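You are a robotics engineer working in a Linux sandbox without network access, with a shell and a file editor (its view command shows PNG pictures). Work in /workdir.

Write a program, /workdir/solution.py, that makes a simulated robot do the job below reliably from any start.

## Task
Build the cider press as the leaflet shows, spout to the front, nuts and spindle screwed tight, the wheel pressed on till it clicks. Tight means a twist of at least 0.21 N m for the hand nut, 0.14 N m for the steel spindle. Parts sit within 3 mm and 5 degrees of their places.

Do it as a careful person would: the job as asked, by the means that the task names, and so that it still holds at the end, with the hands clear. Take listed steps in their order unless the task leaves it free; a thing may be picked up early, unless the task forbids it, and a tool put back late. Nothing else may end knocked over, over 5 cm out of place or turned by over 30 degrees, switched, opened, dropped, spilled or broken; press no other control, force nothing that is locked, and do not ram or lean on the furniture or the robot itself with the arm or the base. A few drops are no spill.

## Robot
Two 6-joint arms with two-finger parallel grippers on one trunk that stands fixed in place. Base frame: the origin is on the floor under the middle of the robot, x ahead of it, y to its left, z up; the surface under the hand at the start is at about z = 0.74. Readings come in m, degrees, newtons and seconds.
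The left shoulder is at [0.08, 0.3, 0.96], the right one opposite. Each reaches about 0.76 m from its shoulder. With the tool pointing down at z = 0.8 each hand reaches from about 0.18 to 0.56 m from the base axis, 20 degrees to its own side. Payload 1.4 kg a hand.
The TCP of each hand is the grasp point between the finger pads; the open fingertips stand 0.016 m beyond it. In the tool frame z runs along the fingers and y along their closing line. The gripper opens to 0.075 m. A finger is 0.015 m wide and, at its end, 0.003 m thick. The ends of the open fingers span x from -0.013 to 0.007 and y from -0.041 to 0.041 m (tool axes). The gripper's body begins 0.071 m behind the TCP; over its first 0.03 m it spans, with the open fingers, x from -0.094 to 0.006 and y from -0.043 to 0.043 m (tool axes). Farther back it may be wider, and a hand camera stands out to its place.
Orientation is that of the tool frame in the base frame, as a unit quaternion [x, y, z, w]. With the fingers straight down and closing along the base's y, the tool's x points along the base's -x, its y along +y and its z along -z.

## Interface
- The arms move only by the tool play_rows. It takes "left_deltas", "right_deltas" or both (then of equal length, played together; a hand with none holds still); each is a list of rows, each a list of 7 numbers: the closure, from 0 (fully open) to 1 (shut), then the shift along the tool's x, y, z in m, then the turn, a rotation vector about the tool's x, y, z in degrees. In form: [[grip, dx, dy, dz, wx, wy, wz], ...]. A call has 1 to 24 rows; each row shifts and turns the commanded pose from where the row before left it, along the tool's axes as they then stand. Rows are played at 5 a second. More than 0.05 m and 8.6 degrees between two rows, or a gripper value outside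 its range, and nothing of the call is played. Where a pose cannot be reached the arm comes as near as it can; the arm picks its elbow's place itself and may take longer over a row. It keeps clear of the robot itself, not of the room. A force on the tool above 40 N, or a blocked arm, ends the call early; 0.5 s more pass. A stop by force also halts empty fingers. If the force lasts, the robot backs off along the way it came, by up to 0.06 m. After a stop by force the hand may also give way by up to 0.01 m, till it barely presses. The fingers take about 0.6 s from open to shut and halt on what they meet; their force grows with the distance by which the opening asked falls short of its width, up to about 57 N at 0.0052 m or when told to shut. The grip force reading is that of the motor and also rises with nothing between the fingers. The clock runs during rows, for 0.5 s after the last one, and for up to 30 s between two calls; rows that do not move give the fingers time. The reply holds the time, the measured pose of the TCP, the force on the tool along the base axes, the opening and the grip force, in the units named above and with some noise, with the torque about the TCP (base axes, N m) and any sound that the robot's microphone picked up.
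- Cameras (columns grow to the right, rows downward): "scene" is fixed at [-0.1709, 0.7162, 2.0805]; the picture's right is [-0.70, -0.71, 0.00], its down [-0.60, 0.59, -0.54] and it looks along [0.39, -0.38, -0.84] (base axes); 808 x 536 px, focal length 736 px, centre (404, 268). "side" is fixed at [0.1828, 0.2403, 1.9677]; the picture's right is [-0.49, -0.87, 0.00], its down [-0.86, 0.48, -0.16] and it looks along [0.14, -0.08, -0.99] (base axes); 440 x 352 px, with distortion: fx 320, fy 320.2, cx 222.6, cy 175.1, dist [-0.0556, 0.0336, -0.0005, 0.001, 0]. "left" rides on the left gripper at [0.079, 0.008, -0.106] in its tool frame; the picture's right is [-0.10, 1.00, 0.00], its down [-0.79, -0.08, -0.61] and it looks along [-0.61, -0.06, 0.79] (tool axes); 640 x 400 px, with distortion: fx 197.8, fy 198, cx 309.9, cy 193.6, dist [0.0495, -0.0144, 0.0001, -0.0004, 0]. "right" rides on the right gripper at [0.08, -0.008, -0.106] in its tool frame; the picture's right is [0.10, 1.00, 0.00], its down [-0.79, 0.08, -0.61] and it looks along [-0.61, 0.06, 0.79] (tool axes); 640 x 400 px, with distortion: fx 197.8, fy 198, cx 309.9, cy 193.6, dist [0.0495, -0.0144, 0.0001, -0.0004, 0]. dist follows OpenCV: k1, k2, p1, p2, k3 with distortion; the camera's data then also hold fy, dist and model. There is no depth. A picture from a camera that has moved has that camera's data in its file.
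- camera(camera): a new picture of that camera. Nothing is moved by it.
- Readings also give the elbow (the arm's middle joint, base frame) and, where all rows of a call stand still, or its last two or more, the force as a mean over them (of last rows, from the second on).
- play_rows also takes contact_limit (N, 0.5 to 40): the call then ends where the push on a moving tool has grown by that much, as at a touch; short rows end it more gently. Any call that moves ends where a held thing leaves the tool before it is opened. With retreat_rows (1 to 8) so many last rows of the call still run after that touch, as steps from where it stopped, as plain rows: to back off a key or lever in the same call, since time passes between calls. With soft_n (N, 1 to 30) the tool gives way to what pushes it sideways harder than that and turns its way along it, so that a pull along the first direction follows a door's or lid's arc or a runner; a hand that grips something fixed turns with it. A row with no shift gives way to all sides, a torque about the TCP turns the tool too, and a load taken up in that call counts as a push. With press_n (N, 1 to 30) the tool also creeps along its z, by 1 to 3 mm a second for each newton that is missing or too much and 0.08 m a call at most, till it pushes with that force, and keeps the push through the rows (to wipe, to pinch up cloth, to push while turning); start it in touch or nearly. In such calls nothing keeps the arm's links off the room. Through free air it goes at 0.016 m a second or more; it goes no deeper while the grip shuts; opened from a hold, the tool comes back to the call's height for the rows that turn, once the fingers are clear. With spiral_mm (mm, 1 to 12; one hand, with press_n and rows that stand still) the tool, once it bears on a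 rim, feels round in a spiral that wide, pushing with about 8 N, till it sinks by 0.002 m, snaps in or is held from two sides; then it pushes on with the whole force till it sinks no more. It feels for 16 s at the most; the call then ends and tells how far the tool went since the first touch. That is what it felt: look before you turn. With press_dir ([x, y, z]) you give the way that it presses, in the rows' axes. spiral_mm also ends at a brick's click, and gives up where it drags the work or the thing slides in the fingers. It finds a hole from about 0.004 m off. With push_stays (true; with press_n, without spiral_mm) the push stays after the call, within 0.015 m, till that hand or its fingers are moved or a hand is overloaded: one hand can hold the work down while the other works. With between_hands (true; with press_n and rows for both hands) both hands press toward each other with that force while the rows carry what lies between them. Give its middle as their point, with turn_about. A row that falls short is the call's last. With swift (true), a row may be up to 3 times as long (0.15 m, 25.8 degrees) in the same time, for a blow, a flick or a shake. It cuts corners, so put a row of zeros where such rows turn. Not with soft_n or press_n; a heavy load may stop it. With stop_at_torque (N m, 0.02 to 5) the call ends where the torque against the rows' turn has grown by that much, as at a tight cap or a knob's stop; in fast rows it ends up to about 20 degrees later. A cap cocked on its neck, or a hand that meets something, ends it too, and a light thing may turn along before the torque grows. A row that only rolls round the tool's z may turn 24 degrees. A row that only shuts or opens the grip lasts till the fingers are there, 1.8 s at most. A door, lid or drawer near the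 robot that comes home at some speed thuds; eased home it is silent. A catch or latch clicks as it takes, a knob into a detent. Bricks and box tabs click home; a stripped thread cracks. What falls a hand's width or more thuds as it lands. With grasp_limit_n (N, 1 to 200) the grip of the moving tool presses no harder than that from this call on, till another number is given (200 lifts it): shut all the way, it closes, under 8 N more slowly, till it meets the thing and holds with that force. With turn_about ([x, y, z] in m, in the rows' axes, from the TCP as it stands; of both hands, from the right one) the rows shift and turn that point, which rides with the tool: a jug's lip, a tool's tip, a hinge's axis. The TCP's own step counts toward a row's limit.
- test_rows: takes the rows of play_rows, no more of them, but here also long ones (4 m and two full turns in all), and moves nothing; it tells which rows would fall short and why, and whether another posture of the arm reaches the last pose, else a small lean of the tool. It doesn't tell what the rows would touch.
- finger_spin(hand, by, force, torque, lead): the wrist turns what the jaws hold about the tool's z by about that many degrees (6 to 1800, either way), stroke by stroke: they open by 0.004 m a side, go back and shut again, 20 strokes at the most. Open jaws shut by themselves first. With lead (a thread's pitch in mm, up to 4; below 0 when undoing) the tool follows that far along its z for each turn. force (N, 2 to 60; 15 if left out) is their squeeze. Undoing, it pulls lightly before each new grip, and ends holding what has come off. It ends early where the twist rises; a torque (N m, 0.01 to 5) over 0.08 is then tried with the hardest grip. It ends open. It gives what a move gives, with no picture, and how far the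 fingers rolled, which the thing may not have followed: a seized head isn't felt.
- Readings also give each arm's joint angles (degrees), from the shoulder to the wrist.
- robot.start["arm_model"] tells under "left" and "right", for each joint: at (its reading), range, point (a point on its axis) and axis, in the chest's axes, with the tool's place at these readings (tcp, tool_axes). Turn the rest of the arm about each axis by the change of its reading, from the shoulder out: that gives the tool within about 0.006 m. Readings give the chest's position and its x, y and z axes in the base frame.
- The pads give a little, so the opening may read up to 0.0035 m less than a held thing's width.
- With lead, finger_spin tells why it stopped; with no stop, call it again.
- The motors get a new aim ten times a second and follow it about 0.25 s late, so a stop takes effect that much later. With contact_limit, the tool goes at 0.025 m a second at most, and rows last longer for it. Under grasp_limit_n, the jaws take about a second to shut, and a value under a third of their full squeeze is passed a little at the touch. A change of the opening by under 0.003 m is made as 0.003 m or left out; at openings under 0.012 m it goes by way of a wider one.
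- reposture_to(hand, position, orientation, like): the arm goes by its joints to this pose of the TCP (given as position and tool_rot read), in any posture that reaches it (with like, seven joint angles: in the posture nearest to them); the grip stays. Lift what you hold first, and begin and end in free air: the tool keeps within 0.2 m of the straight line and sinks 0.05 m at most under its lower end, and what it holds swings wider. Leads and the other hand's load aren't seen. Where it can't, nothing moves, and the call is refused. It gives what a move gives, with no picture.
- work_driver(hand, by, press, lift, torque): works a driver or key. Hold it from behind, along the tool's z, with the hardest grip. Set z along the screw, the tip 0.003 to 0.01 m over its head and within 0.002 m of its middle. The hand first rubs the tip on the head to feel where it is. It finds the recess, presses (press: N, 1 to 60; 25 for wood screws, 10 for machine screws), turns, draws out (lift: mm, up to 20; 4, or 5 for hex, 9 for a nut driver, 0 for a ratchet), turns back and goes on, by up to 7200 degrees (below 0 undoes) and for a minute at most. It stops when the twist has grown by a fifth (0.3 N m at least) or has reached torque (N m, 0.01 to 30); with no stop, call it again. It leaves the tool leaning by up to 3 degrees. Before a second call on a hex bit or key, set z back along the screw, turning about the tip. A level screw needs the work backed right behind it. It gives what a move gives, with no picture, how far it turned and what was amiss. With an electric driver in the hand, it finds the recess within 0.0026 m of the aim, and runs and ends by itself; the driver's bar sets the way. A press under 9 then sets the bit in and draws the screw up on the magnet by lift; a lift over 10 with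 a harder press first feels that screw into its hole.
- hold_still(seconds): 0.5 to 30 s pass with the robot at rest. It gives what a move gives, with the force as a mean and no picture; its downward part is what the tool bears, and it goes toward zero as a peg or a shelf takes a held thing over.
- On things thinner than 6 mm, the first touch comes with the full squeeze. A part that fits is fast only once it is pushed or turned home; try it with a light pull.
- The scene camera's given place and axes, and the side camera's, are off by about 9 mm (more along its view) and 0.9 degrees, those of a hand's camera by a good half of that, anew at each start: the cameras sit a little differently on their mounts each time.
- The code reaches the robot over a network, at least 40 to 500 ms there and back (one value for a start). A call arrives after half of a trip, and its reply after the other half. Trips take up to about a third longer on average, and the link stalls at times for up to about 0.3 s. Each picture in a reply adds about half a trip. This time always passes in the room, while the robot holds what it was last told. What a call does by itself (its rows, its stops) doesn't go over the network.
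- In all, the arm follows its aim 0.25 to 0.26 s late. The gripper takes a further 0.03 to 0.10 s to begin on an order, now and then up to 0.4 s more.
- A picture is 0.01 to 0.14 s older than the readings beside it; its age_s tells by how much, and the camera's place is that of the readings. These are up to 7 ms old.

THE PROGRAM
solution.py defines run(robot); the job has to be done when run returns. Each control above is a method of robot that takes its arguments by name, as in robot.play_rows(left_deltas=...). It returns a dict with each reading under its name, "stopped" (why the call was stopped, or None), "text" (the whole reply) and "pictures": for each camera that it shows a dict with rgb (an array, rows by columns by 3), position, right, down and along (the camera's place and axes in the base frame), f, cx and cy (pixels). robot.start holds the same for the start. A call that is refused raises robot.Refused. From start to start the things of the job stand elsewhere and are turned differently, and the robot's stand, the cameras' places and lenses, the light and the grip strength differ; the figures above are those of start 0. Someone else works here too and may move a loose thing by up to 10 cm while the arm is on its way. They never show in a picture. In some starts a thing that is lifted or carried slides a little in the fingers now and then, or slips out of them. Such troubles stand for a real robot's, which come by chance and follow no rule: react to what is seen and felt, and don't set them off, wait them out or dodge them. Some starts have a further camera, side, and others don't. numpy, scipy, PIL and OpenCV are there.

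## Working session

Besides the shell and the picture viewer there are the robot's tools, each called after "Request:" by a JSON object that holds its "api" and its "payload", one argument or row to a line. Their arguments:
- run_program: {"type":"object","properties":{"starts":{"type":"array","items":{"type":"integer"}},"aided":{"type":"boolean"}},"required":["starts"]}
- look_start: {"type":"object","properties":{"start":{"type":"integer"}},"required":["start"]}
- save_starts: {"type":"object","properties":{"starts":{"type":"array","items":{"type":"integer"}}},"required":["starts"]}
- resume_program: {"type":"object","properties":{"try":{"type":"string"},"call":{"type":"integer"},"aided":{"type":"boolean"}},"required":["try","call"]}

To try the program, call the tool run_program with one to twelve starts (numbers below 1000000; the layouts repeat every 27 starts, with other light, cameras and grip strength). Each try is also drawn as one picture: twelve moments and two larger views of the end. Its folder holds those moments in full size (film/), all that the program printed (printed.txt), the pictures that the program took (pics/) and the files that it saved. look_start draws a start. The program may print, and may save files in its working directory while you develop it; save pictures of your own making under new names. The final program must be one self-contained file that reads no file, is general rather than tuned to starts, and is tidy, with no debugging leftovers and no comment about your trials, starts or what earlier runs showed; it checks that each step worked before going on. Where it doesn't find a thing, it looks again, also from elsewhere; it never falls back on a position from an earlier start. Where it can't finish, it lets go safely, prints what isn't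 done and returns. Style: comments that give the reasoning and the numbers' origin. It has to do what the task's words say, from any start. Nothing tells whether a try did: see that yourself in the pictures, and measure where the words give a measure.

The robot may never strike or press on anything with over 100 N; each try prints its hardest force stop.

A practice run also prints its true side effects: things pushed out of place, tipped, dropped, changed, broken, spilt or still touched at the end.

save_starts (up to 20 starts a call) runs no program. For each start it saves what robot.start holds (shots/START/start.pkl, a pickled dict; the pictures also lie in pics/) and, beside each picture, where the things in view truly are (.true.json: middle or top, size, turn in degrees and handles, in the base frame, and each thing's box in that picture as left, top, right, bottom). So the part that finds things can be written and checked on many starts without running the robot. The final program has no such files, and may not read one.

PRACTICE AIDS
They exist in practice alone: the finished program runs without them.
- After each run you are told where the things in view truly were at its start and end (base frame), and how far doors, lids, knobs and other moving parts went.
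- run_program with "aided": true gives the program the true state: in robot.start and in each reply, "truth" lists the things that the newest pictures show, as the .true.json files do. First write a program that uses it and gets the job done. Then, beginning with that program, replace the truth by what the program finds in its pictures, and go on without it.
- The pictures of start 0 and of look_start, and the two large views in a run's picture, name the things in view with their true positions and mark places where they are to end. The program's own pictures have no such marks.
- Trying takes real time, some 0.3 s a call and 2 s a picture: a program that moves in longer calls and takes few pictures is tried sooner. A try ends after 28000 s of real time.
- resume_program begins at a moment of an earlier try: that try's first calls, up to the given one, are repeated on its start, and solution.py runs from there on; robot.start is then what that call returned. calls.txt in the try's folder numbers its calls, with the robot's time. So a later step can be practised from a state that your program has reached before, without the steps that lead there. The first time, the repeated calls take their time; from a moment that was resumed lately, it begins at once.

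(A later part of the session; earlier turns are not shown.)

```bash
cd /workdir/dev/src; cat 10_geometry.py 20_robot.py 30_parts.py
```

```text
import contextlib
import functools
import heapq
import itertools

import cv2
import numpy as np
from scipy.spatial import ConvexHull
from scipy.spatial.transform import Rotation

# --------------------------------------------------------------------------------------
# Poses.  Lengths are in m, angles in degrees, a pose is a 4 x 4 matrix or a stack of them.
# A step is a small change of pose: three shifts, then a rotation vector.
# --------------------------------------------------------------------------------------

MM = 0.001
TABLE_Z = 0.74
UP = np.array([0.0, 0.0, 1.0])


def shift(x=0.0, y=0.0, z=0.0):
    x, y, z = np.broadcast_arrays(x, y, z)
    pose = np.zeros(x.shape + (4, 4)) + np.eye(4)
    pose[..., 0, 3], pose[..., 1, 3], pose[..., 2, 3] = x, y, z
    return pose


def _turn(angle, i, j):
    angle = np.radians(angle)
    pose = np.zeros(np.shape(angle) + (4, 4)) + np.eye(4)
    pose[..., i, i] = pose[..., j, j] = np.cos(angle)
    pose[..., j, i] = np.sin(angle)
    pose[..., i, j] = -np.sin(angle)
    return pose


def turn_x(angle):
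    return _turn(angle, 1, 2)


def turn_y(angle):
    return _turn(angle, 2, 0)


def turn_z(angle):
    return _turn(angle, 0, 1)


def pose_of(rotation, place):
    pose = shift(*np.moveaxis(np.asarray(place, float), -1, 0))
    pose[..., :3, :3] = rotation.as_matrix()
    return pose


def moved(pose, by):
    """The pose shifted along the axes of the frame that it is given in."""
    return shift(*np.moveaxis(np.asarray(by, float), -1, 0)) @ pose


def inverse(pose):
    back = np.zeros_like(pose) + np.eye(4)
    back[..., :3, :3] = np.swapaxes(pose[..., :3, :3], -1, -2)
    back[..., :3, 3] = -(back[..., :3, :3] @ pose[..., :3, 3:])[..., 0]
    return back


def apply(pose, points):
    points = np.asarray(points, float)
    if pose.ndim == 2:
        return points @ pose[:3, :3].T + pose[:3, 3]
    return points @ np.swapaxes(pose[..., :3, :3], -1, -2) + pose[..., None, :3, 3]


def from_step(step):
    step = np.asarray(step, float)
    return pose_of(Rotation.from_rotvec(np.radians(step[..., 3:])), step[..., :3])


def to_step(pose):
    turn = np.degrees(Rotation.from_matrix(pose[..., :3, :3]).as_rotvec())
    return np.concatenate([pose[..., :3, 3], turn], -1)


def carry_step(pose):
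    """Matrix that takes a small step in a pose's own axes to the frame that the pose is given in."""
    axes = pose[:3, :3]
    return np.block([[axes, np.radians(np.cross(pose[:3, 3], axes.T).T)], [np.zeros((3, 3)), axes]])


def yaw_of(pose):
    return np.degrees(np.arctan2(pose[..., 1, 0] - pose[..., 0, 1], pose[..., 0, 0] + pose[..., 1, 1]))


def lean_of(pose):
    """Angle between a pose's z and the z of the frame that it is given in."""
    return np.degrees(np.arccos(np.clip(pose[..., 2, 2], -1, 1)))


def wrap(angle, period=360.0):
    return (angle + period / 2) % period - period / 2


def unit(vector):
    return vector / np.maximum(np.linalg.norm(vector, axis=-1, keepdims=True), 1e-12)


def size(vector):
    return np.linalg.norm(vector, axis=-1)


# --------------------------------------------------------------------------------------
# Shapes: unions of convex solids, each spanned through a stack of like polygons, given in mm.
# --------------------------------------------------------------------------------------

GREY, WOOD, RED, BLACK, STEEL, HIDDEN = range(6)


def polygon(sides, apothem):
    """Regular polygon with a flat facing +x."""
    angle = np.radians((np.arange(sides) + 0.5) * 360 / sides)
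    return apothem / np.cos(np.pi / sides) * np.c_[np.cos(angle), np.sin(angle)]


def circle(radius, sides=20):
    return polygon(sides, radius * (1 + 2 * np.cos(np.pi / sides)) / 3)


def oblong(x0, x1, y0, y1):
    return np.array([[x1, y0], [x1, y1], [x0, y1], [x0, y0]])


def stack(levels, stuff, at=np.eye(4), smooth=False):
    """A solid through (polygon, height) pairs.  A smooth one has no creases between its sides."""
    return [(np.array([apply(at, np.c_[ring, np.full(len(ring), z)]) for ring, z in levels]) * MM, stuff, smooth)]


def solid(outline, z0, z1, stuff, at=np.eye(4), smooth=False):
    return stack([(outline, z0), (outline, z1)], stuff, at, smooth)


def turned(profile, stuff, at=np.eye(4), sides=20):
    return stack([(circle(radius, sides), z) for radius, z in profile], stuff, at, True)


def rod(radius, z0, z1, stuff, at=np.eye(4), sides=20):
    return turned([(radius, z0), (radius, z1)], stuff, at, sides)


def board(x, y, z, bevel):
    """A piece of wood, twice x by twice y, with all its edges broken."""
    def outline(inward):
        quarter = np.array([[x - inward, y - bevel - 0.4 * inward], [x - bevel - 0.4 * inward, y - inward]])
        half = np.vstack([quarter, quarter[::-1] * [-1, 1]])
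        return np.vstack([half, -half])

    return stack([(outline(bevel), 0), (outline(0), bevel), (outline(0), z - bevel), (outline(bevel), z)], WOOD, smooth=True)


def wall(profile, stuff, outline=functools.partial(polygon, 8), smooth=False):
    """A ring with this (inner radius, outer radius, height) profile, one solid for each side."""
    rings = [(outline(inner), outline(outer), z) for inner, outer, z in profile]
    return [stack([(np.array([outer[k - 1], outer[k], inner[k], inner[k - 1]]), z) for inner, outer, z in rings],
                  stuff, smooth=smooth)[0] for k in range(len(rings[0][0]))]


def hoop(inner, outer, height, stuff, sides):
    return wall([(inner, outer, 0), (inner, outer, height)], stuff, functools.partial(circle, sides=sides), True)


class Shape:
    """Solids with their planes (to cast rays at and to keep clear of) and their edges (to find in pictures)."""

    def __init__(self, solids):
        self.solids = solids
        most = max(rings[1:, :, 0].size for rings, _, _ in solids) + 2
        self.normals = np.zeros((len(solids), most, 3))
        self.offsets = np.ones((len(solids), most))
        self.stuff = np.array([stuff for _, stuff, _ in solids])
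        self.lumps = [rings.reshape(-1, 3) for rings, _, _ in solids]
        self.corners = np.vstack(self.lumps)
        self.middles = np.array([corners.mean(0) for corners in self.lumps])
        self.radii = np.array([size(corners - corners.mean(0)).max() for corners in self.lumps])
        self.middle = (self.corners.min(0) + self.corners.max(0)) / 2
        self.half = self.corners.max(0) - self.middle
        self.radius = size(self.corners - self.middle).max()
        edges, first = [], 0
        for index, (rings, _, smooth) in enumerate(solids):
            after = np.roll(rings, -1, 1)
            caps = np.cross(rings - rings[:, :1], after - rings[:, :1]).sum(1)[[0, -1]]
            normals = unit(np.vstack([caps, *np.cross(after[1:] - rings[:-1], rings[1:] - after[:-1])]))
            centres = np.vstack([rings.mean(1)[[0, -1]], *(rings[:-1] + rings[1:] + after[:-1] + after[1:]) / 4])
            normals *= np.sign(((centres - self.middles[index]) * normals).sum(1))[:, None]
            self.normals[index, :len(normals)] = normals
            self.offsets[index, :len(normals)] = (normals * centres).sum(1)
            count = rings.shape[1]
            corner = first + np.arange(len(rings) * count).reshape(-1, count)
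            side = corner[:-1] - first + 2
            below, above = np.vstack([np.zeros(count, int), side]), np.vstack([side, np.ones(count, int)])
            # Columns: two corners, the solid, two faces, and whether it shows only in outline.
            for columns in ((corner, np.roll(corner, -1, 1), index, below, above,
                             (normals[below] * normals[above]).sum(-1) > 0.5),
                            (corner[:-1], corner[1:], index, side, np.roll(side, 1, 1), smooth and count > 4)):
                edges.append(np.stack(np.broadcast_arrays(*columns), -1).reshape(-1, 6))
            first += corner.size
        self.edges = np.vstack(edges).astype(int)

    def cast(self, origin, rays):
        """For unit rays from one origin: those that hit, with distance, stuff and normal, nearest last."""

        def passes(middles, radii, chosen):
            along = chosen @ (middles - origin).T
            return (((middles - origin) ** 2).sum(-1) - along ** 2 < radii ** 2) & (along > -radii)

        near = np.flatnonzero(passes(self.middle, self.radius, rays))
        ray, index = np.nonzero(passes(self.middles, self.radii, rays[near]))
        ray = near[ray]
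        slope = np.einsum("nfi,ni->nf", self.normals[index], rays[ray])
        slope[np.abs(slope) < 1e-9] = 1e-9
        reach = (self.offsets - self.normals @ origin)[index] / slope
        enter = np.where(slope < 0, reach, -np.inf)
        face, enter = enter.argmax(1), enter.max(1)
        hits = np.flatnonzero((enter > 0) & (enter < np.where(slope > 0, reach, np.inf).min(1)))
        hits = hits[np.argsort(-enter[hits])]
        return ray[hits], enter[hits], self.stuff[index[hits]], self.normals[index[hits], face[hits]]

    def distances(self, points, within):
        """Distance of each point from the shape; infinite where it is surely over `within`."""
        found = np.full(len(points), np.inf)
        near = np.flatnonzero((np.abs(points - self.middle) - self.half).max(1) < within)
        apart = (points[near] ** 2).sum(1)[:, None] - 2 * points[near] @ self.middles.T + (self.middles ** 2).sum(1)
        point, index = np.nonzero(apart < (self.radii + within[near, None]) ** 2)
        beyond = np.einsum("nfi,ni->nf", self.normals[index], points[near[point]]) - self.offsets[index]
        caps, sides = beyond[:, :2].max(1), beyond[:, 2:].max(1)
        np.minimum.at(found, near[point], np.where(np.minimum(caps, sides) > 0, np.hypot(caps, sides),
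                                                   np.maximum(caps, sides)))
        return found

    def edges_from(self, origin):
        """Corner pairs of the edges that may show from this point."""
        facing = self.normals @ origin > self.offsets
        one, other = (facing[self.edges[:, 2], self.edges[:, k]] for k in (3, 4))
        return self.edges[np.where(self.edges[:, 5] > 0, one != other, one | other), :2]

    def cloud(self):
        """Evenly spread points of the shape, which stand for it while it is carried."""
        rng = np.random.default_rng(0)
        points = np.vstack([self.corners] + [rng.dirichlet(np.full(len(corners), 0.08), 30 + int(1e5 * r * r)) @ corners
                                             for corners, r in zip(self.lumps, self.radii)])
        apart, chosen = size(points - self.middle) + 1, []
        while len(chosen) < 130 and apart.max() > 8 * MM:
            chosen.append(apart.argmax())
            apart = np.minimum(apart, size(points - points[chosen[-1]]))
        return points[chosen]
# --------------------------------------------------------------------------------------
# The robot's build.  Link lengths and joint ranges are those of robot.start["arm_model"],
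# with the joints' signs chosen alike for both arms.
# --------------------------------------------------------------------------------------

SIDE = {"left": 1, "right": -1}
LOW = np.array([-148.0, -88, 2, -88, -88, -118])
HIGH = np.array([148.0, 118, 175, 88, 88, 118])
UPPER_ARM, FOREARM = 0.264, np.hypot(0.06, 0.245)
STRAIGHT = np.degrees(np.arctan2(0.06, 0.245))
WRIST_TO_TOOL = shift(0.044, 0, 0.1663)
LINKS = ((np.eye(4), turn_z, 2), (shift(0.02), turn_y, 1), (shift(z=UPPER_ARM), turn_y, 1),
         (shift(-0.06, 0, 0.245), turn_y, 1), (shift(z=0.074), turn_x, 0), (np.eye(4), turn_z, 2))
# The widest opening, and how far the middle of the pads lies beyond the TCP.
WIDEST, PAD = 0.075, 0.008


def shoulder(hand):
    return shift(0.06, 0.3 * SIDE[hand], 0.96)


def frames(hand, joints):
    """Poses of the six links and, last, of the tool."""
    found = [shoulder(hand)]
    for k, (link, turn, _) in enumerate(LINKS):
        found.append(found[-1] @ link @ turn(joints[..., k]))
    return found[1:] + [found[-1] @ WRIST_TO_TOOL]


def joints_for(hand, tool):
    """Joint angles with the elbow up; a pose out of reach gives an elbow beyond straight."""
    wrist = (inverse(shoulder(hand)) @ tool @ inverse(WRIST_TO_TOOL))[..., :3, 3]
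    swing = np.degrees(np.arctan2(wrist[..., 1], wrist[..., 0]))
    axes = turn_z(-swing) @ tool
    pitch = np.arctan2(axes[..., 0, 2], axes[..., 2, 2]) % (2 * np.pi)
    out = np.hypot(wrist[..., 0], wrist[..., 1]) - 0.02 - 0.074 * np.sin(pitch)
    up = wrist[..., 2] - 0.074 * np.cos(pitch)
    bend = np.arccos(np.clip((out ** 2 + up ** 2 - UPPER_ARM ** 2 - FOREARM ** 2) / (2 * UPPER_ARM * FOREARM), -1, 1))
    lift = np.degrees(np.arctan2(out, up) - np.arctan2(FOREARM * np.sin(bend), UPPER_ARM + FOREARM * np.cos(bend)))
    elbow = np.degrees(bend) + STRAIGHT
    return np.stack([swing, lift, elbow, np.degrees(pitch) - lift - elbow,
                     np.degrees(np.arcsin(np.clip(-axes[..., 1, 2], -1, 1))),
                     np.degrees(np.arctan2(axes[..., 1, 0], axes[..., 1, 1]))], -1)


def joint_axes(links):
    return (np.stack([pose[..., :3, axis] for pose, (_, _, axis) in zip(links, LINKS)], -2),
            np.stack([pose[..., :3, 3] for pose in links[:6]], -2))


def joint_torques(links, point, force, torque=(0, 0, 0)):
    """What a force at a point of the hand, and a torque on the hand, come to at each joint."""
    axes, places = joint_axes(links)
    return (axes * (np.cross(point[..., None, :] - places, force) + torque)).sum(-1)


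def own_weight(links):
    """Rough torques of the arm's own weight; they only scale the bending that is calibrated."""
    total = 0
    for k, mass, middle in ((1, 1.24, (0, 0, 0.132)), (2, 0.85, (-0.054, 0, 0.12)), (3, 0.46, (-0.05, 0, 0.058)),
                            (4, 0.35, (0, 0, 0.004)), (5, 0.7, (0.005, 0, 0.08))):
        total = total + joint_torques(links, (links[k] @ (*middle, 1))[..., :3], -9.81 * mass * UP) * (np.arange(6) <= k)
    return total


def strain(joints):
    """Cost of a posture: small in the middle of the joints' ranges, infinite where there is no room to correct."""
    room = np.minimum(joints - LOW, HIGH - joints)
    bend = joints[..., 2] - STRAIGHT
    cost = ((7 / np.maximum(room, 1)) ** 2).sum(-1) + (28 / np.maximum(bend, 1)) ** 2
    return np.where((room.min(-1) > 4) & (bend > 13), cost, np.inf)


# Sections of a finger in mm, from its outline in the hand cameras' pictures: z, the two ends in x, thickness.
FINGER = np.array([(15.5, -1.4, 2.9, 1.6), (12, -4.4, 7, 2.7), (-5.3, -17.8, 5, 7.1), (-33, -37.8, 5.4, 16.7),
                   (-47, -58, 6, 23), (-57, -92, 6, 26), (-70, -92, 6, 26)])

# Balls round the rest of the arm in mm: link (6 is the tool), middle, radius.
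BALLS = np.array([(6, x, y, -84, 20) for x in (-10, -44, -78) for y in (-32, 0, 32)]
                 + [(6, -44, 0, z, 34) for z in (-115, -145, -175)]
                 + [(6, x, 0, -118, 9) for x in (0, 16, 32, 48, 64)] + [(6, 88, 0, -116, 21)]
                 + [(3, x, 0, z, 33) for x, z in ((-45, 74), (-50, 37), (0, 0))]
                 + [(2, -58, 0, z, 35) for z in (45, 85, 125, 165, 205)] + [(2, -15, 0, 0, 52)]
                 + [(1, 0, 0, z, 42) for z in (80, 130, 180, 220)])


def balls_at(links):
    poses = np.stack(np.broadcast_arrays(*links), -3)[..., BALLS[:, 0], :3, :]
    return (poses[..., :3] @ (BALLS[:, 1:4, None] * MM))[..., 0] + poses[..., 3]


@functools.cache
def finger_points(width_mm):
    """Points on both fingers, each with the radius that covers the gaps between them."""
    points = []
    for z in (15.5, 12, 7, 1, -6, -14, -23, -33, -44, -56, -68):
        far, near, thick = (np.interp(-z, -FINGER[:, 0], FINGER[:, k]) for k in (1, 2, 3))
        for x in np.linspace(far, near, 2 + int((near - far) / (10 - 0.15 * z))):
            points += [(x, side * (width_mm / 2 + y), z, 0.05 * (16 - z)) for side in (1, -1) for y in (0, thick)]
    return np.array(points) * MM


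@functools.cache
def hand_shape(width_mm):
    """The hand as its camera sees it.  The open fingers' ends have true edges; the rest only hides things."""
    solids = solid(oblong(-95, 8, -62, 62), -101, -52, HIDDEN)
    for side in (1, -1):
        at = shift(0, side * (width_mm / 2 - 0.6)) @ np.diag([1, side, 1, 1])
        for k, pair in enumerate(zip(FINGER[1:], FINGER)):
            plain = k < 3 and width_mm > 73
            grow = 0 if plain else 1.2
            low, high = (oblong(far - grow, near + grow, -grow / 2, thick + grow) for _, far, near, thick in pair)
            solids += stack([(low, pair[0][0]), (high, pair[1][0] + grow * (k == 0))], BLACK if plain else HIDDEN, at)
    return Shape(solids)
# --------------------------------------------------------------------------------------
# The parts.  Sizes are in mm, fitted to the parts' edges in close pictures.  A part's frame
# lies in the middle of its underside, with z up as it sits in the press.
# --------------------------------------------------------------------------------------


class Grip:
    """Two opposite faces to hold a part by: their middle, the closing line (its y), width and free gap.

    The fingertips reach `past` that middle.
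    """

    def __init__(self, middle, axes, width, gap=7, cost=0.0, past=7.5):
        self.pose, self.depth = shift(*np.array(middle) * MM) @ axes, (FINGER[0, 0] - past) * MM
        self.width, self.opening, self.cost = width * MM, (width + 2 * gap) * MM, cost


class Kind:
    """What is known of a kind of part.

    `turns` is how many times in a full turn it looks alike, `rests` are the poses in which it can lie
    on a table (the one that it comes in first), and `mass` is in kg.
    """

    def __init__(self, name, solids, turns, grips=(), rests=(np.eye(4),), mass=0.0, rise=25):
        self.name, self.shape, self.turns, self.grips, self.mass = name, Shape(solids), turns, grips, mass
        self.rise = rise * MM
        self.alike = turn_z(np.arange(turns) * 360 / turns)
        self.rests = [moved(rest, -UP * apply(rest, self.shape.corners)[:, 2].min()) for rest in rests]


ROUND = 24
PLATE, PLATE_TOP, ROD_Y, SHOULDER_Z, ROD_TOP = (112, 148), 22, 122, 165.5, 204.8
PAN_FLOOR, BOSS_TOP, SLOT_FLOOR, RING_TOP, STAVE_TOP, RAM_TOP, BEAM_TOP = 3.6, 12, 4, 20, 100, 115.6, 22
ACROSS_X, ACROSS_Y, ACROSS_Z = turn_z(90), np.eye(4), turn_x(90)


def base_solids():
    solids = board(*PLATE, PLATE_TOP, 2)
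    for side in (1, -1):
        solids += rod(8, PLATE_TOP, SHOULDER_Z, STEEL, shift(0, side * ROD_Y))
        solids += turned([(3.6, SHOULDER_Z), (3.6, ROD_TOP - 1.4), (2.4, ROD_TOP)], STEEL, shift(0, side * ROD_Y), 12)
        solids += turned([(5, PLATE_TOP), (5, 34.7), (2.9, 38.1)], BLACK, shift(-104.5, side * 19.5), 12)
        for x in (73, -73):
            solids += turned([(7, PLATE_TOP), (7, 25.7), (4.2, 31)], BLACK, shift(x, side * 73), 12)
    return solids


def ring_solids():
    inner, slot_in, slot_out, outer = 50.5, 54.8, 66, 70.4
    solids = []
    for low, high, top in ((inner, slot_in, RING_TOP), (slot_in, slot_out, SLOT_FLOOR), (slot_out, outer, RING_TOP)):
        solids += wall([(low, high, 0), (low, high, top)], BLACK)
    end = np.array([[slot_in, 20.3], [slot_out, 20.3], polygon(8, slot_out)[0]])
    between = np.vstack([end, (end[1::-1] * [1, -1]) @ turn_z(45)[:2, :2].T])
    return solids + [solid(between, SLOT_FLOOR, RING_TOP, BLACK, turn_z(45 * k))[0] for k in range(8)]


def stave_solids(at=np.eye(4)):
    return stack([(oblong(-20, 20, -half, half), z) for half, z in ((5, 0), (5, 93.5), (3.5, STAVE_TOP))], WOOD, at)


def beam_solids():
    solids = solid(oblong(-138, 138, -16, 16), 0, BEAM_TOP, RED)
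    for x, radius in ((-ROD_Y, 4), (0, 5.9), (ROD_Y, 4)):
        solids += rod(radius, -0.05, BEAM_TOP + 0.05, BLACK, shift(x), 12)
    return solids


def wheel_solids():
    solids = hoop(35, 44, 9, RED, 24) + turned([(13, 0), (13, 22.6), (12.3, 23.3)], RED)
    return solids + [solid(oblong(10, 36, -3.8, 3.8), 1, 7.2, RED, turn_z(60 * k))[0] for k in range(6)]


BASE = Kind("base", base_solids(), 1)
RACK = Kind("rack", solid(oblong(-112, 112, -46, 46), 0, 29.5, WOOD), 2)
CUP = Kind("cup", rod(28.2, 0, 7, WOOD) + rod(14, 7, 49, WOOD) + rod(8, 48.5, 49.1, HIDDEN), ROUND)
BOWL = Kind("bowl", hoop(92.3, 94.8, 23, STEEL, 48) + rod(92.7, 0, PAN_FLOOR, STEEL, sides=24)
            + stack([(polygon(8, r), z) for r, z in ((49.6, PAN_FLOOR), (49.6, 8), (47.3, BOSS_TOP))], STEEL), 8)
SPOUT = Shape([solid(oblong(-127.7, -94, *across), *upward, STEEL)[0] for across, upward in
               (((-12.8, 12.8), (0, 3)), ((-12.8, -10.3), (3, 13)), ((10.3, 12.8), (3, 13)))])
PAN = Kind("pan", BOWL.shape.solids + SPOUT.solids, 1, mass=0.2,
           grips=[Grip(apply(turn_z(a), (93.6, 0, 16)), turn_z(a + 90), 2.2, 8) for a in range(-150, 151, 15)])
RING = Kind("ring", ring_solids(), 8, [Grip((60.4, 0, 16), ACROSS_X, 20, 5)], mass=0.1)
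STAVE = Kind("stave", stave_solids(), 2, mass=0.03, rise=32,
             grips=[Grip((0, 0, 86), ACROSS_Y, 10), Grip((0, 0, 88), ACROSS_X, 40, 3.5, cost=1.0),
                    Grip((0, 0, 55), ACROSS_Y, 10, cost=1.0), Grip((0, 0, 55), ACROSS_X, 40, 3.5, cost=2.0)])
RACK_SLOTS = [shift(x, y, 8) for x in (-81, -27, 27, 81) for y in (-25, 25)]
FULL_RACK = Kind("rack of staves", RACK.shape.solids + [stave_solids(slot)[0] for slot in RACK_SLOTS], 2)
HOOP = Kind("hoop", wall([(50.4, 71.6, 0), (50.4, 71.6, 15.8), (52.1, 69.9, 17.5)], RED), 8,
            [Grip((61, 0, 12), ACROSS_X, 21.2)], mass=0.08)
RAM = Kind("ram", rod(48.5, 0, 14.8, WOOD, sides=32) + rod(14, 14.8, 107.5, WOOD) + rod(14.2, 107.5, RAM_TOP, STEEL), ROUND,
           [Grip((0, 0, 102), ACROSS_Y, 28, 8)], mass=0.1)
BEAM = Kind("beam", beam_solids(), 2, mass=0.2,
            grips=[Grip((x, 0, 12.5), ACROSS_Y, 32, cost=abs(x) / 50) for x in (0, -30, 30, -60, 60)]
            + [Grip((x, 0, 11), ACROSS_Z, 22, 5, cost=abs(x) / 50) for x in (-18, 18, -45, 45)])
NUT = Kind("nut", rod(9.3, 0, 5.8, BLACK) + solid(polygon(8, 14.8), 5.8, 18.4, BLACK), 8,
           [Grip((0, 0, 13.5), ACROSS_X, 29.6, 8)], mass=0.02)
SPINDLE = Kind("spindle", turned([(4.3, 0), (5.7, 1.5), (5.7, 50)], STEEL, sides=12) + solid(polygon(6, 13), 50, 64.5, STEEL)
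               + rod(4.2, 64.5, 78.3, STEEL, sides=12), 6,
               [Grip((0, 0, 57), ACROSS_X, 26, 9), Grip((0, 0, 57), ACROSS_Y, 30, 6, cost=0.5)]
               + [Grip((0, 0, 40), turn_z(a), 11.4, 5, cost=1.0, past=4.5) for a in (0, 15, 30, 45)], [turn_y(-81)], mass=0.06)
WHEEL = Kind("wheel", wheel_solids(), 6, mass=0.04,
             grips=[Grip((0, 0, 19), turn_z(a), 26) for a in (0, 15, 30, 45)])
```

```bash
cd /workdir/dev/src; cat 40_vision.py 50_arm.py
```

```text
# --------------------------------------------------------------------------------------
# Pictures, and finding the edges of shapes in them.  A scene is a list of (shape, pose).
# --------------------------------------------------------------------------------------


class Picture:
    """A picture with its lens.  Camera axes: x to the right, y down, z along the view."""

    def __init__(self, data):
        self.rgb = np.asarray(data["rgb"], np.float32)
        self.focal = np.array([data["f"], data.get("fy", data["f"])], float)
        # The given centre counts from a pixel's corner, this program from its middle.
        self.centre = np.array([data["cx"], data["cy"]], float) - 0.5
        self.dist = np.array(data.get("dist", np.zeros(5)), float)
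        self.pose = pose_of(Rotation.from_matrix(np.array([data["right"], data["down"], data["along"]]).T),
                            data["position"])

    def _bend(self, flat):
        k1, k2, p1, p2, k3 = self.dist
        x, y = flat[..., 0], flat[..., 1]
        # The polynomial holds only within the picture, whose corners lie at r2 = 3.7.
        r2 = np.minimum(x * x + y * y, 3.8)
        gain = 1 + r2 * (k1 + r2 * (k2 + r2 * k3))
        return np.stack([x * gain + 2 * p1 * x * y + p2 * (r2 + 2 * x * x),
                         y * gain + 2 * p2 * x * y + p1 * (r2 + 2 * y * y)], -1)

    def pixels(self, points):
        """Pixels of points given in the camera's axes."""
        flat = np.clip(points[..., :2] / np.maximum(points[..., 2:], 1e-4), -20, 20)
        return self._bend(flat) * self.focal + self.centre

    def rays(self, pixels):
        bent = (np.asarray(pixels, float) - self.centre) / self.focal
        flat = bent.copy()
        for _ in range(5):
            flat += bent - self._bend(flat)
        return unit(np.concatenate([flat, np.ones_like(flat[..., :1])], -1))

    def inside(self, pixels, border=3):
        rows, columns = self.rgb.shape[:2]
        return ((pixels > border) & (pixels < np.array([columns, rows]) - 1 - border)).all(-1)

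    def sample(self, pixels, layers=None):
        layers = self.rgb if layers is None else layers
        grid = pixels.reshape(len(pixels), -1, 2).astype(np.float32)
        found = cv2.remap(layers, grid, None, cv2.INTER_LINEAR, borderMode=cv2.BORDER_REPLICATE)
        return found.reshape(pixels.shape[:-1] + layers.shape[2:])

    def grid(self, step):
        rows, columns = self.rgb.shape[:2]
        return np.stack(np.meshgrid(np.arange(step // 2, columns, step), np.arange(step // 2, rows, step)), -1)

    def uncovered(self, scene):
        """1 for the pixels that show nothing of this scene, else 0."""
        grid = self.grid(4)
        covered = first_hits(self.pose, self.rays(grid.reshape(-1, 2)), scene)[3] >= 0
        covered = cv2.dilate(covered.reshape(grid.shape[:2]).astype(np.float32), np.ones((3, 3)))
        return 1 - cv2.resize(covered, self.rgb.shape[1::-1])

    def balance(self, scene):
        """Scale the colours so that the grey table, the commonest thing at its height, is 1."""
        grid = self.grid(10).reshape(-1, 2)
        rays = self.rays(grid)
        depth, _, _, which = first_hits(self.pose, rays, scene)
        hit = apply(self.pose, rays * depth[:, None])
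        colour = self.rgb[grid[:, 1], grid[:, 0]]
        plain = (np.ptp(colour, axis=1) < 0.38 * colour.max(1)) & (colour.mean(1) > 0.55 * np.percentile(colour, 85))
        table = plain & (which < 0) & (np.abs(hit[:, 0] - 0.6) < 0.22) & (np.abs(hit[:, 1] - 0.05) < 0.6)
        self.rgb = self.rgb / np.median(colour[table if table.sum() > 25 else plain if plain.any() else ~plain], 0)


def first_hits(camera, rays, scene):
    """What rays from the camera meet in a scene on the table: distance, stuff, normal, which shape."""
    rays = rays @ camera[:3, :3].T
    depth = np.minimum((TABLE_Z - camera[2, 3]) / np.minimum(rays[:, 2], -1e-3), 5.0)
    stuff, which, normal = np.full(len(rays), GREY), np.full(len(rays), -1), np.tile(UP, (len(rays), 1))
    for index, (shape, pose) in enumerate(scene):
        ray, distance, met, face = shape.cast(apply(inverse(pose), camera[:3, 3]), rays @ pose[:3, :3])
        nearer = distance < depth[ray]
        ray = ray[nearer]
        depth[ray], stuff[ray], which[ray] = distance[nearer], met[nearer], index
        normal[ray] = face[nearer] @ pose[:3, :3].T
    return depth, stuff, normal, which


def stuff_layers(picture):
    """For each stuff how much each pixel looks like it, from 0 to 1; for steel its brightness instead."""
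    red, green, blue = np.moveaxis(picture.rgb + 0.04, -1, 0)
    bright = (red + green + blue) / 3
    redness, warmth = (red - green) / red, (green - blue) / green

    def ramp(value, low, high):
        return np.clip((value - low) / (high - low), 0, 1)

    return {RED: ramp(redness - 0.9 * warmth, 0.2, 0.42),
            WOOD: ramp(warmth, 0.14, 0.3) * ramp(redness, 0.08, 0.2) * (1 - ramp(redness - 0.9 * warmth, 0.2, 0.42)),
            BLACK: (1 - ramp(bright, 0.42, 0.62)) * (1 - ramp(redness, 0.15, 0.3)),
            STEEL: 2.5 * np.log(bright + 0.1)}


def contrast_table():
    """For each pair of stuffs a mix of red, green and blue that rises from the first to the second.

    Red and wood are told by hue, which shadows leave alone, black by brightness.  Pairs with no
    entry differ only by shading or gleam, of unknown sign.
    """
    table = np.zeros((6, 6, 3))
    for lows, high, mix in (((GREY, STEEL, BLACK), RED, (1, -1, 0)), ((WOOD,), RED, (1.1, -2.2, 0.6)),
                            ((GREY, STEEL), WOOD, (1, 0, -1)), ((BLACK,), WOOD, (1, 0, 0)),
                            ((BLACK,), GREY, (0.33, 0.33, 0.33)), ((BLACK,), STEEL, (0.33, 0.33, 0.33))):
        for low in lows:
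            table[low, high], table[high, low] = mix, -np.array(mix)
    return table


CONTRAST = contrast_table()
QUARTER_TURN = np.array([[0, 1], [-1, 0]])


class Edges:
    """Points on the edges that one shape of a scene shows, and the steps of colour found across them."""

    def __init__(self, picture, scene, index):
        self.picture = picture
        shape, pose = scene[index]
        view = inverse(picture.pose) @ pose
        ends = shape.corners[shape.edges_from(inverse(view)[:3, 3])]
        length = size(np.diff(picture.pixels(apply(view, ends)), axis=1)[:, 0])
        # Short edges of round things take turns, so that the spacing holds along a whole curve.
        spacing = np.clip(length.sum() / 500, 2, 5)
        count = np.diff(np.r_[0, np.round(np.cumsum(np.minimum(length, 500) / spacing))]).astype(int)
        edge = np.repeat(np.arange(len(ends)), count)
        part = (np.arange(len(edge)) - np.repeat(np.cumsum(count) - count, count) + 0.5) / count[edge]
        along = ends[edge, 1] - ends[edge, 0]
        points = ends[edge, 0] + part[:, None] * along
        seen = apply(view, points)
        pixels = picture.pixels(seen)
        across = unit(picture.pixels(apply(view, points + 1e-4 * unit(along))) - pixels) @ QUARTER_TURN
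        keep = np.flatnonzero(picture.inside(pixels) & (seen[:, 2] > 0.02))
        # Rays just beside an edge tell whether it is hidden, and what lies on its two sides.
        rays = picture.rays(pixels[keep] + np.array([-0.8, 0.8])[:, None, None] * across[keep])
        depth, stuff, normal, which = (found.reshape((2, len(keep)) + found.shape[1:]) for found in
                                       first_hits(picture.pose, rays.reshape(-1, 3), scene))
        hits, distance = apply(picture.pose, rays * depth[..., None]), size(seen[keep])
        slack = 0.002 + 0.022 * distance
        outline = (stuff[0] != stuff[1]) | (which[0] != which[1]) | (np.abs(((hits[1] - hits[0]) * normal).sum(-1)).max(0) > 0.004)
        # A face that is seen at a glance is hit far from its edge, and its crease blurs into the outline beside it.
        own = (which == index) & ((np.abs(depth - distance) < slack)
                                  | (np.abs(((hits - apply(pose, points[keep])) * normal).sum(-1)) < 1e-5))
        blurred = own.all(0) & (np.abs((rays @ picture.pose[:3, :3].T * normal).sum(-1)) < 0.08).any(0)
        shows = (own.any(0) & (own | (depth > distance - slack)).all(0) & (stuff != HIDDEN).all(0) & ~blurred
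                 & (outline | ((normal[0] * normal[1]).sum(1) < 0.85)))
        keep = keep[shows]
        self.pixels, self.across, self.stuff = pixels[keep], across[keep], stuff[:, shows]
        self.outward = -np.diff((which[:, shows] == index).astype(int), axis=0)[0]
        self.mix = CONTRAST[self.stuff[0], self.stuff[1]]
        # Polished steel can mirror the wood beside it, so that pair is not counted on.
        self.sure = self.mix.any(1) & ~np.isin(self.stuff, (STEEL, WOOD)).all(0)
        self.mix[~self.mix.any(1)] = 0.33
        # A pose is judged by the outline, and by its sure part alone if there is enough of that.
        self.telling = outline[shows] & (self.sure | (self.sure.sum() < 0.4 * outline[shows].sum()))
        grade = np.stack([((picture.pixels(seen[keep] + 1e-5 * view[:3, k]) - self.pixels) * self.across).sum(1)
                          for k in range(3)], 1) / 1e-5
        # Pixels across each edge for a step of the shape in its own axes.
        self.slopes = np.c_[grade, np.radians(np.cross(points[keep], grade))]

    def search(self, reach):
        """For each half pixel across each edge: how clear a step of colour peaks there, and exactly where."""
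        steps = np.arange(-2 * reach - 4, 2 * reach + 5) / 2
        lines = (self.pixels[:, None, None] + steps[:, None, None] * self.across[:, None, None]
                 + np.array([-0.7, 0.7])[:, None] * (self.across @ QUARTER_TURN)[:, None, None])
        colour = self.picture.sample(lines).mean(2)
        level = np.einsum("nsc,nc->ns", colour, self.mix)
        by_hue = (self.mix.min(1) * self.mix.max(1) < 0)[:, None]
        # A step is told by ratios, which shading leaves alone, and placed by plain levels, whose blur is
        # even on both sides.
        ratio = np.where(by_hue, 0.6 * level / (colour.mean(2) + 0.15), np.sign(level) * np.log(np.abs(level) + 0.15))
        rise, sharp = (ratio[:, 4:] - ratio[:, :-4])[:, 1:-1], level[:, 2:] - level[:, :-2]
        score = np.where(self.sure[:, None], rise, np.abs(rise))
        peak = (score[:, 1:-1] >= score[:, :-2]) & (score[:, 1:-1] >= score[:, 2:])
        clear = peak * np.maximum(score[:, 1:-1], 0) ** 2 / (score[:, 1:-1] ** 2 + 0.09 ** 2)
        windows = np.lib.stride_tricks.sliding_window_view(sharp[:, 1:-1], 5, 1)
        mass = np.maximum(windows * np.sign(rise[:, 1:-1, None]), 1e-6) ** 3
        # Blur and gamma make the darker or more coloured stuff look 0.3 pixels smaller than it is.
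        bias = 0.3 * self.sure * np.sign(self.stuff[0] - self.stuff[1])
        return clear, steps[4:-4] + mass @ (np.arange(-2, 3) / 2) / mass.sum(2) + bias[:, None]


def rough_step(moves, clear, worth, rng):
    """The step that lays most edges on steps of colour at once; nearest steps alone mislead at thin walls.

    A step is given in units of what is allowed, and `moves` tells how each unit moves each edge point.
    """
    rows = np.arange(len(clear))

    def scores(tries, blur):
        field = cv2.GaussianBlur(clear, (25, 1), blur) * blur * 2.5
        field = np.pad(np.minimum(field, cv2.dilate(clear, np.ones((1, 9)))), ((0, 0), (1, 1)))
        columns = np.clip(np.rint(2 * tries @ moves.T + field.shape[1] // 2), 0, field.shape[1] - 1)
        return field[rows, columns.astype(int)] @ worth

    best = rng.normal(size=(40, 6))
    for blur in (4, 3, 2.5, 2, 1.6):
        tries = np.vstack([np.zeros(6), best, rng.multivariate_normal(best.mean(0), 1.6 * np.cov(best.T), 300)])
        best = tries[np.argsort(0.005 * worth.sum() * (tries ** 2).sum(1) - scores(tries, blur))[:25]]
    # A direction that only a few points tell of (a spout's turn, a stave's swing) is lost in that search.
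    best = best[:5].mean(0)
    for k in (5, 4, 3, 2, 1, 0, 1, 2, 3):
        tries = np.tile(best, (142, 1))
        tries[1:, k] = np.linspace(-3.5, 3.5, 141)
        best = tries[np.argmax(scores(tries, 1.6) - 0.25 * tries[:, k] ** 2)]
    return best


class Match:
    """A shape of a scene matched to a picture, by a step in its own axes with the covariance `allowed`.

    `firm` and `pull` are the normal equations of that step; `share` is the part of its `points`
    outline points that the picture bears out.
    """

    def __init__(self, picture, scene, index, allowed, rng):
        self.points, self.share, self.step = 0, 0.0, np.zeros(6)
        shape, pose = scene[index]
        for first in (True, False):
            start = self.step
            edges = Edges(picture, scene[:index] + [(shape, pose @ from_step(start))] + scene[index + 1:], index)
            if edges.telling.sum() < 8:
                self.points = 0
                return
            # Six independent directions of the step, from the least to the most visible.
            worth, root = np.where(edges.sure, 1, 0.4), np.linalg.cholesky(allowed)
            root = root @ np.linalg.eigh((edges.slopes @ root).T * worth @ edges.slopes @ root)[1]
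            moves = edges.slopes @ root
            clear, places = edges.search(int(np.clip(3 * first * size(moves).max(), 4, 30)))
            if first:
                self.step = root @ rough_step(moves, clear, worth, rng)
            rows = np.arange(len(clear))
            for blur in (1.3, 1.0, 0.8, 0.7):
                misses = places - (edges.slopes @ (self.step - start))[:, None]
                nearest = (clear * np.exp(-0.5 * (misses / blur) ** 2)).argmax(1)
                misses, strength = misses[rows, nearest], clear[rows, nearest]
                weights = 2 * worth * strength / (1 + (misses / blur) ** 2) ** 2
                # The whole outline may look 0.4 pixels too wide, which must not pass for nearness.
                swell = weights * edges.outward
                weighted = edges.slopes.T * weights - np.outer(swell @ edges.slopes, swell) / (swell @ edges.outward + 6)
                self.firm = weighted @ edges.slopes
                self.pull = weighted @ misses + self.firm @ self.step
                self.step = allowed @ np.linalg.solve(np.eye(6) + self.firm @ allowed, self.pull)
            found = (strength > 0.22) & (np.abs(misses) < 1.1)
            self.points, self.share = edges.telling.sum(), found[edges.telling].mean()
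            if np.abs(edges.slopes @ self.step).max() < 2:
                break
        # Nothing is learned of a direction whose own points are hardly borne out: a third would be by chance.
        self.support = (worth * found) @ moves ** 2 / (worth @ moves ** 2 + 1e-9)
        vague = root * np.clip(0.5 - self.support, 0, None) * 20
        eased = np.linalg.inv(np.eye(6) + self.firm @ vague @ vague.T)
        self.firm, self.pull = eased @ self.firm, eased @ self.pull
# --------------------------------------------------------------------------------------
# An arm: where it truly is, and how to get it somewhere in spite of its soft, sticky joints.
# --------------------------------------------------------------------------------------

# Each joint pulls like a spring toward its command, in N m a degree (measured against a fixed rod).
STIFFNESS = np.radians([80.0, 80, 80, 10, 10, 10])
# A reading leads its link by up to so many degrees, on the side of the motor's torque (readings against the
# motion seen in pictures).  It shows only in the first joint, which bears no weight.
PLAY = np.array([0.14, 0, 0, 0, 0, 0])
# By how many degrees a command has to lead each joint (measured in free moves), and how much that may differ:
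# a sag, its growth for each N m of weight, the friction against the way of the move, and its growth.  The
# last two are a further sag and friction that hold only near the present posture.
USUAL_DRAG = np.pad([(0, 0, 0.6, 0), (0, -0.02, 0.35, 0.12), (0.1, -0.02, 0.38, 0.11),
                     (0, -0.08, 0.62, 0.35), (0, 0, 0.9, 0.4), (0, 0, 0.94, 0.4)], ((0, 0), (0, 2)))
DRAG_SPREAD = np.array([(0.08, 0, 0.15, 0, 0.08, 0.07), (0.2, 0.03, 0.15, 0.025, 0.17, 0.12), (0.2, 0.04, 0.15, 0.03, 0.17, 0.1)]
                       + [(0.15, 0.15, 0.2, 0.15, 0.17, 0.1)] * 3)

# What the readings do not know, each with six numbers, and how large it is to be expected: the joints'
# zeros, their bending in degrees a N m, the place of the shoulder, the camera's seat on the hand, a small
# rest that wanders with the posture, and what each joint's last move has left of its play.
ZEROS, BENDING, STAND, MOUNT, WANDER, LOOSE = (slice(k, k + 6) for k in range(0, 36, 6))
USUAL_ERRORS = np.r_[np.zeros(6), 0.06, 0.03, 0.03, 0.15, 0.15, 0.1, np.zeros(24)]
ERROR_SPREAD = np.r_[np.full(6, 2.0), 0.001, 0.05, 0.05, 0.2, 0.2, 0.15, 0.009, 0.009, 0.009, 0.7, 0.7, 0.01,
                     0.0032, 0.0032, 0.0065, 0.6, 0.6, 0.6, 0.0006, 0.0006, 0.0006, 0.14, 0.14, 0.14,
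                     0.07, 0.03, 0.03, 0.08, 0.1, 0.08]


class Trouble(Exception):
    """A step did not go as planned; the text says what was seen."""


class Arm:
    def __init__(self, robot, hand):
        self.robot, self.hand = robot, hand
        self.errors = USUAL_ERRORS.copy()
        self.drag, self.drag_cov = USUAL_DRAG.copy(), DRAG_SPREAD[:, :, None] ** 2 * np.eye(6)
        self.held, self.grip, self.opening, self.sounds = None, None, WIDEST, ""
        self.command = np.zeros(6)
        # Till the table has been looked over, the hand stays above the rods, the tallest things on it.
        self.floor = TABLE_Z + ROD_TOP * MM
        self.note(robot.start)
        self.mount = inverse(self.read) @ Picture(robot.start["pictures"][hand]).pose
        self.command = self.joints = joints_for(hand, self.read)

    # ---- Where the arm is.

    def note(self, reply):
        self.read = pose_of(Rotation.from_quat(reply[self.hand + "_tool_rot"]), reply[self.hand + "_position"])
        motors = joints_for(self.hand, self.read)
        self.joints = motors - PLAY * np.tanh((self.command - motors) / 0.12)
        self.width, self.reply = reply[self.hand + "_width"], reply
        self.sounds += str(reply.get("heard", ""))

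    def is_empty(self):
        """Whether the fingers have shut on nothing.  The pan's rim, the thinnest thing, still reads over a millimetre."""
        return self.width < 0.0005

    def cargo(self):
        """The held part's shape with its pose in the tool's axes, or None."""
        return self.held and (self.held.kind.shape, self.held.pose)

    def load(self, links):
        """Joint torques that carry the held part."""
        if self.held is None:
            return 0.0
        middle = (links[-1] @ self.held.pose @ (*self.held.kind.shape.middle, 1))[..., :3]
        return joint_torques(links, middle, 9.81 * self.held.kind.mass * UP)

    def _bent(self, joints, errors):
        links = frames(self.hand, joints)
        return errors[..., ZEROS] + errors[..., LOOSE] + errors[..., BENDING] * (own_weight(links) - self.load(links))

    def _stand(self, errors):
        return shoulder(self.hand) @ from_step(errors[..., STAND]) @ inverse(shoulder(self.hand))

    def links(self, joints=None, errors=None):
        """True poses of the links and, last, of the tool."""
        joints, errors = self.joints if joints is None else joints, self.errors if errors is None else errors
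        stand = self._stand(errors)
        links = [stand @ link for link in frames(self.hand, joints + self._bent(joints, errors))]
        return links[:-1] + [links[-1] @ from_step(errors[..., WANDER])]

    def tool(self, joints=None, errors=None):
        return self.links(joints, errors)[-1]

    def camera(self, joints=None, errors=None):
        errors = self.errors if errors is None else errors
        return self.tool(joints, errors) @ self.mount @ from_step(errors[..., MOUNT])

    def joints_to(self, tool):
        """Readings at which the tool truly has this pose."""
        true = joints_for(self.hand, inverse(self._stand(self.errors)) @ tool @ inverse(from_step(self.errors[WANDER])))
        return true - self._bent(true - self.errors[ZEROS], self.errors)

    def outline(self, joints=None, width=None):
        """The arm as a scene, to keep clear of and to hide what lies behind it."""
        links = self.links(joints)
        blobs = [part for middle, radius in zip(balls_at(links) / MM, BALLS[:, 4])
                 for part in rod(radius, -radius, radius, HIDDEN, shift(*middle), sides=6)]
        return [(hand_shape(round((width or self.width) / MM)), links[-1]), (Shape(blobs), np.eye(4))]

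    # ---- Moving.

    def pin(self, pose=None):
        """Make the command known.  Rows only add to it, and it is changed unreported where they fall short."""
        pose = frames(self.hand, self.command)[-1] if pose is None else pose
        try:
            reply = self.robot.reposture_to(hand=self.hand, position=pose[:3, 3].tolist(),
                                            orientation=Rotation.from_matrix(pose[:3, :3]).as_quat().tolist(),
                                            like=list(self.reply[self.hand + "_joint angles"]))
        except self.robot.Refused:
            return
        self.command = joints_for(self.hand, pose)
        self.note(reply)

    def play(self, commands, openings=None, **options):
        """Send joint commands as rows, split where they would pass the limits of a row."""
        rows = []
        for command, opening in zip(commands, openings or itertools.repeat(self.opening)):
            command = np.clip(command, np.maximum(LOW, [-180, -180, STRAIGHT + 3, -180, -180, -180]), HIGH)
            for count in itertools.count(1):
                poses = frames(self.hand, np.linspace(self.command, command, count + 1))[-1]
                steps = to_step(inverse(poses[:-1]) @ poses[1:])
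                if size(steps[:, :3]).max() < 0.049 and size(steps[:, 3:]).max() < 8.5:
                    break
            rows += [[1 - opening / WIDEST, *step] for step in steps.tolist()]
            self.command, self.opening = command, opening
        for chunk in np.array_split(rows, -(-len(rows) // 24)):
            reply = self.robot.play_rows(**{self.hand + "_deltas": chunk.tolist()}, **options)
            self.note(reply)
            if reply["stopped"]:
                self.pin(self.read)
                raise Trouble(f"the {self.hand} arm was stopped: {reply['stopped']}")

    def _drag_terms(self, joints, way):
        links = frames(self.hand, joints)
        weight = own_weight(links) - self.load(links)
        return np.stack(np.broadcast_arrays(1.0, weight, way, way * np.abs(weight), 1.0, way), -1)

    def aim(self, joints, way=0, press=0.0):
        """Command that moves each joint the given way to these angles, or with way 0 holds it there.

        To press down with some newtons each joint is wound up by its own share; else the wrist would just give way.
        """
        links = frames(self.hand, joints)
        pad = (links[-1] @ (0, 0, PAD, 1))[..., :3]
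        wound = self.load(links) + joint_torques(links, pad, -np.asarray(press)[..., None, None] * UP)
        return joints + (self._drag_terms(joints, way) * self.drag).sum(-1) + wound / STIFFNESS

    def _leave_posture(self, degrees):
        kept = np.r_[np.ones(4), np.full(2, np.exp(-degrees / 40 - 0.03))]
        self.drag = self.drag * kept
        self.drag_cov = self.drag_cov * np.outer(kept, kept) + DRAG_SPREAD[:, :, None] ** 2 * np.diag(1 - kept ** 2)

    def _learn(self, way, short):
        """Correct the drag of the joints that went some way and fell short by this much; a Kalman step for each."""
        terms = self._drag_terms(self.joints, way) * np.abs(way)[:, None]
        tie = np.einsum("jab,jb->ja", self.drag_cov, terms)
        # With the elbow nearly straight the robot does not follow its rows joint by joint.
        scatter = 0.22 * (1 + (24 / (self.joints[2] - STRAIGHT)) ** 4)
        gain = tie / ((tie * terms).sum(1, keepdims=True) + scatter ** 2)
        self.drag = self.drag + gain * np.clip(short, -0.6, 0.6)[:, None]
        self.drag_cov = self.drag_cov - gain[:, :, None] * tie[:, None]

    def _rows_through(self, stops, pace):
        """Joint angles for each row on the way through these postures, easing in and out."""
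        stops = np.vstack([self.joints, stops])
        tools = frames(self.hand, stops)[-1]
        turns = np.abs(np.diff(stops, axis=0))
        length = np.maximum.reduce([size(np.diff(tools[:, :3, 3], axis=0)) / 0.04, turns[:, :3].max(1) / 5.5,
                                    size(to_step(inverse(tools[:-1]) @ tools[1:])[:, 3:]) / 7, turns.max(1) / 8])
        reached = np.r_[0, np.cumsum(length / pace + 1e-6)]
        count = int(reached[-1] + 1 + min(reached[-1], 1.5))
        speed = np.minimum(np.minimum(np.arange(count) + 1.5, count - np.arange(count)), 2.5)
        return np.stack([np.interp(np.cumsum(speed) / speed.sum() * reached[-1], reached, joint) for joint in stops.T], 1)

    def follow(self, stops, pace=1.0, free=True, opening=None, urge=0.0, press=0.0):
        """Go through these postures and rest at the last.  In free air, learn from what is missing there."""
        path, start = self._rows_through(stops, pace), self.joints
        change = np.diff(np.vstack([start, path]), axis=0)
        ways = np.sign(change) * (np.abs(change) > 0.004)
        self._leave_posture(np.abs(change).sum())
        commands = self.aim(path, ways, press) + urge * ways
        self.opening = self.opening if opening is None else opening
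        self.play([*commands, commands[-1], commands[-1], self.aim(path[-1], 0, press)])
        if free:
            # How far each joint went since it last turned round.
            run = np.abs(change * np.cumprod(ways[::-1] == ways[-1], 0)[::-1]).sum(0)
            went = (run > 1) | ((self.joints - start) * ways[-1] > 0.12) & (len(stops) == 1)
            self._learn(ways[-1] * went, path[-1] + urge * ways[-1] - self.joints)

    def line(self, tool, start=None):
        """Postures on a straight way of the tool to this pose."""
        start = self.tool() if start is None else start
        step = to_step(inverse(start) @ tool)
        count = 1 + int(size(step[:3]) / 0.012 + size(step[3:]) / 6)
        return self.joints_to(start @ from_step(step * np.linspace(0, 1, count + 1)[1:, None]))

    def slopes(self, point, joints=None):
        """How a degree of each joint shifts a point of the tool."""
        links = self.links(joints)
        axes, places = joint_axes(links)
        return np.radians(np.cross(axes, apply(links[-1], point) - places)).T

    def raised(self, tool, point, height):
        """The tool's pose once the shoulder alone has lifted a point of it by this height."""
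        joints = self.joints_to(tool)
        return self.tool(joints + height / self.slopes(point, joints)[2, 1] * (np.arange(6) == 1))

    def toward(self, tool, point, within, slack):
        """The posture that brings a point of the tool near enough to where this pose has it.

        Any joint that moves stops up to a quarter of a degree off, so as few as can be are moved.  The
        wrist stays where it is when it is near, and the large joints make up for it.  The shoulder stays
        if it would change the height by less than `slack`.
        """
        goal = self.joints_to(tool)
        slopes = self.slopes(point, goal)
        change = np.where(np.abs(goal - self.joints) < [0, 0, 0, 0.7, 0.6, 0.5], self.joints - goal, 0)
        change[:3] = -np.linalg.solve(slopes[:, :3], slopes @ change)
        wanted = goal + change - self.joints
        # What a turn of the elbow does across the shoulder's arc; along it the shoulder makes up for it.
        along = slopes[:, 1] @ slopes[:, 2] / size(slopes[:, 1]) ** 2
        if abs(wanted[2]) * size(slopes[:, 2] - along * slopes[:, 1]) < within:
            wanted[1:3] = wanted[1] + along * wanted[2], 0
        wanted[:2] *= np.abs(wanted[:2]) * size(slopes.T[:2]) > (within, slack)
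        return self.joints + wanted

    def settle(self, tool, within, point=(0, 0, 0), slack=None, tries=6, free=True):
        """Correct till a point of the tool is near enough.  Returns whether the arm had to move."""
        urge = np.zeros(6)
        for done in range(tries):
            start = self.joints
            goal = self.toward(tool, point, within * (1 + 0.1 * done), (slack or within) * (1 + 0.1 * done))
            if (goal == start).all():
                return done > 0
            self.follow([goal], free=free, urge=urge)
            # It takes more to break a joint loose than to keep it going.
            urge = (urge + 0.15) * (np.abs(self.joints - start) < np.minimum(0.4 * np.abs(goal - start), 0.12))
        return True

    def push(self, forces, shake=0.0, joints=None):
        """Press down by these forces, one for each row, and come to rest at the last.

        `shake` is the share of their friction by which the joints are rocked, so that they yield to what guides the part.
        """
        joints = self.joints if joints is None else joints
        ways = shake * (-1.0) ** np.arange(len(forces))[:, None]
        ways[-1] = 0
        self.play(self.aim(np.tile(joints, (len(forces), 1)), ways, forces))

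    def set_fingers(self, opening, **options):
        """Open or shut at rest.  The last row gives the fingers time to arrive."""
        self.play([self.aim(self.joints)] * 3, [self.opening, opening, opening], **options)
```

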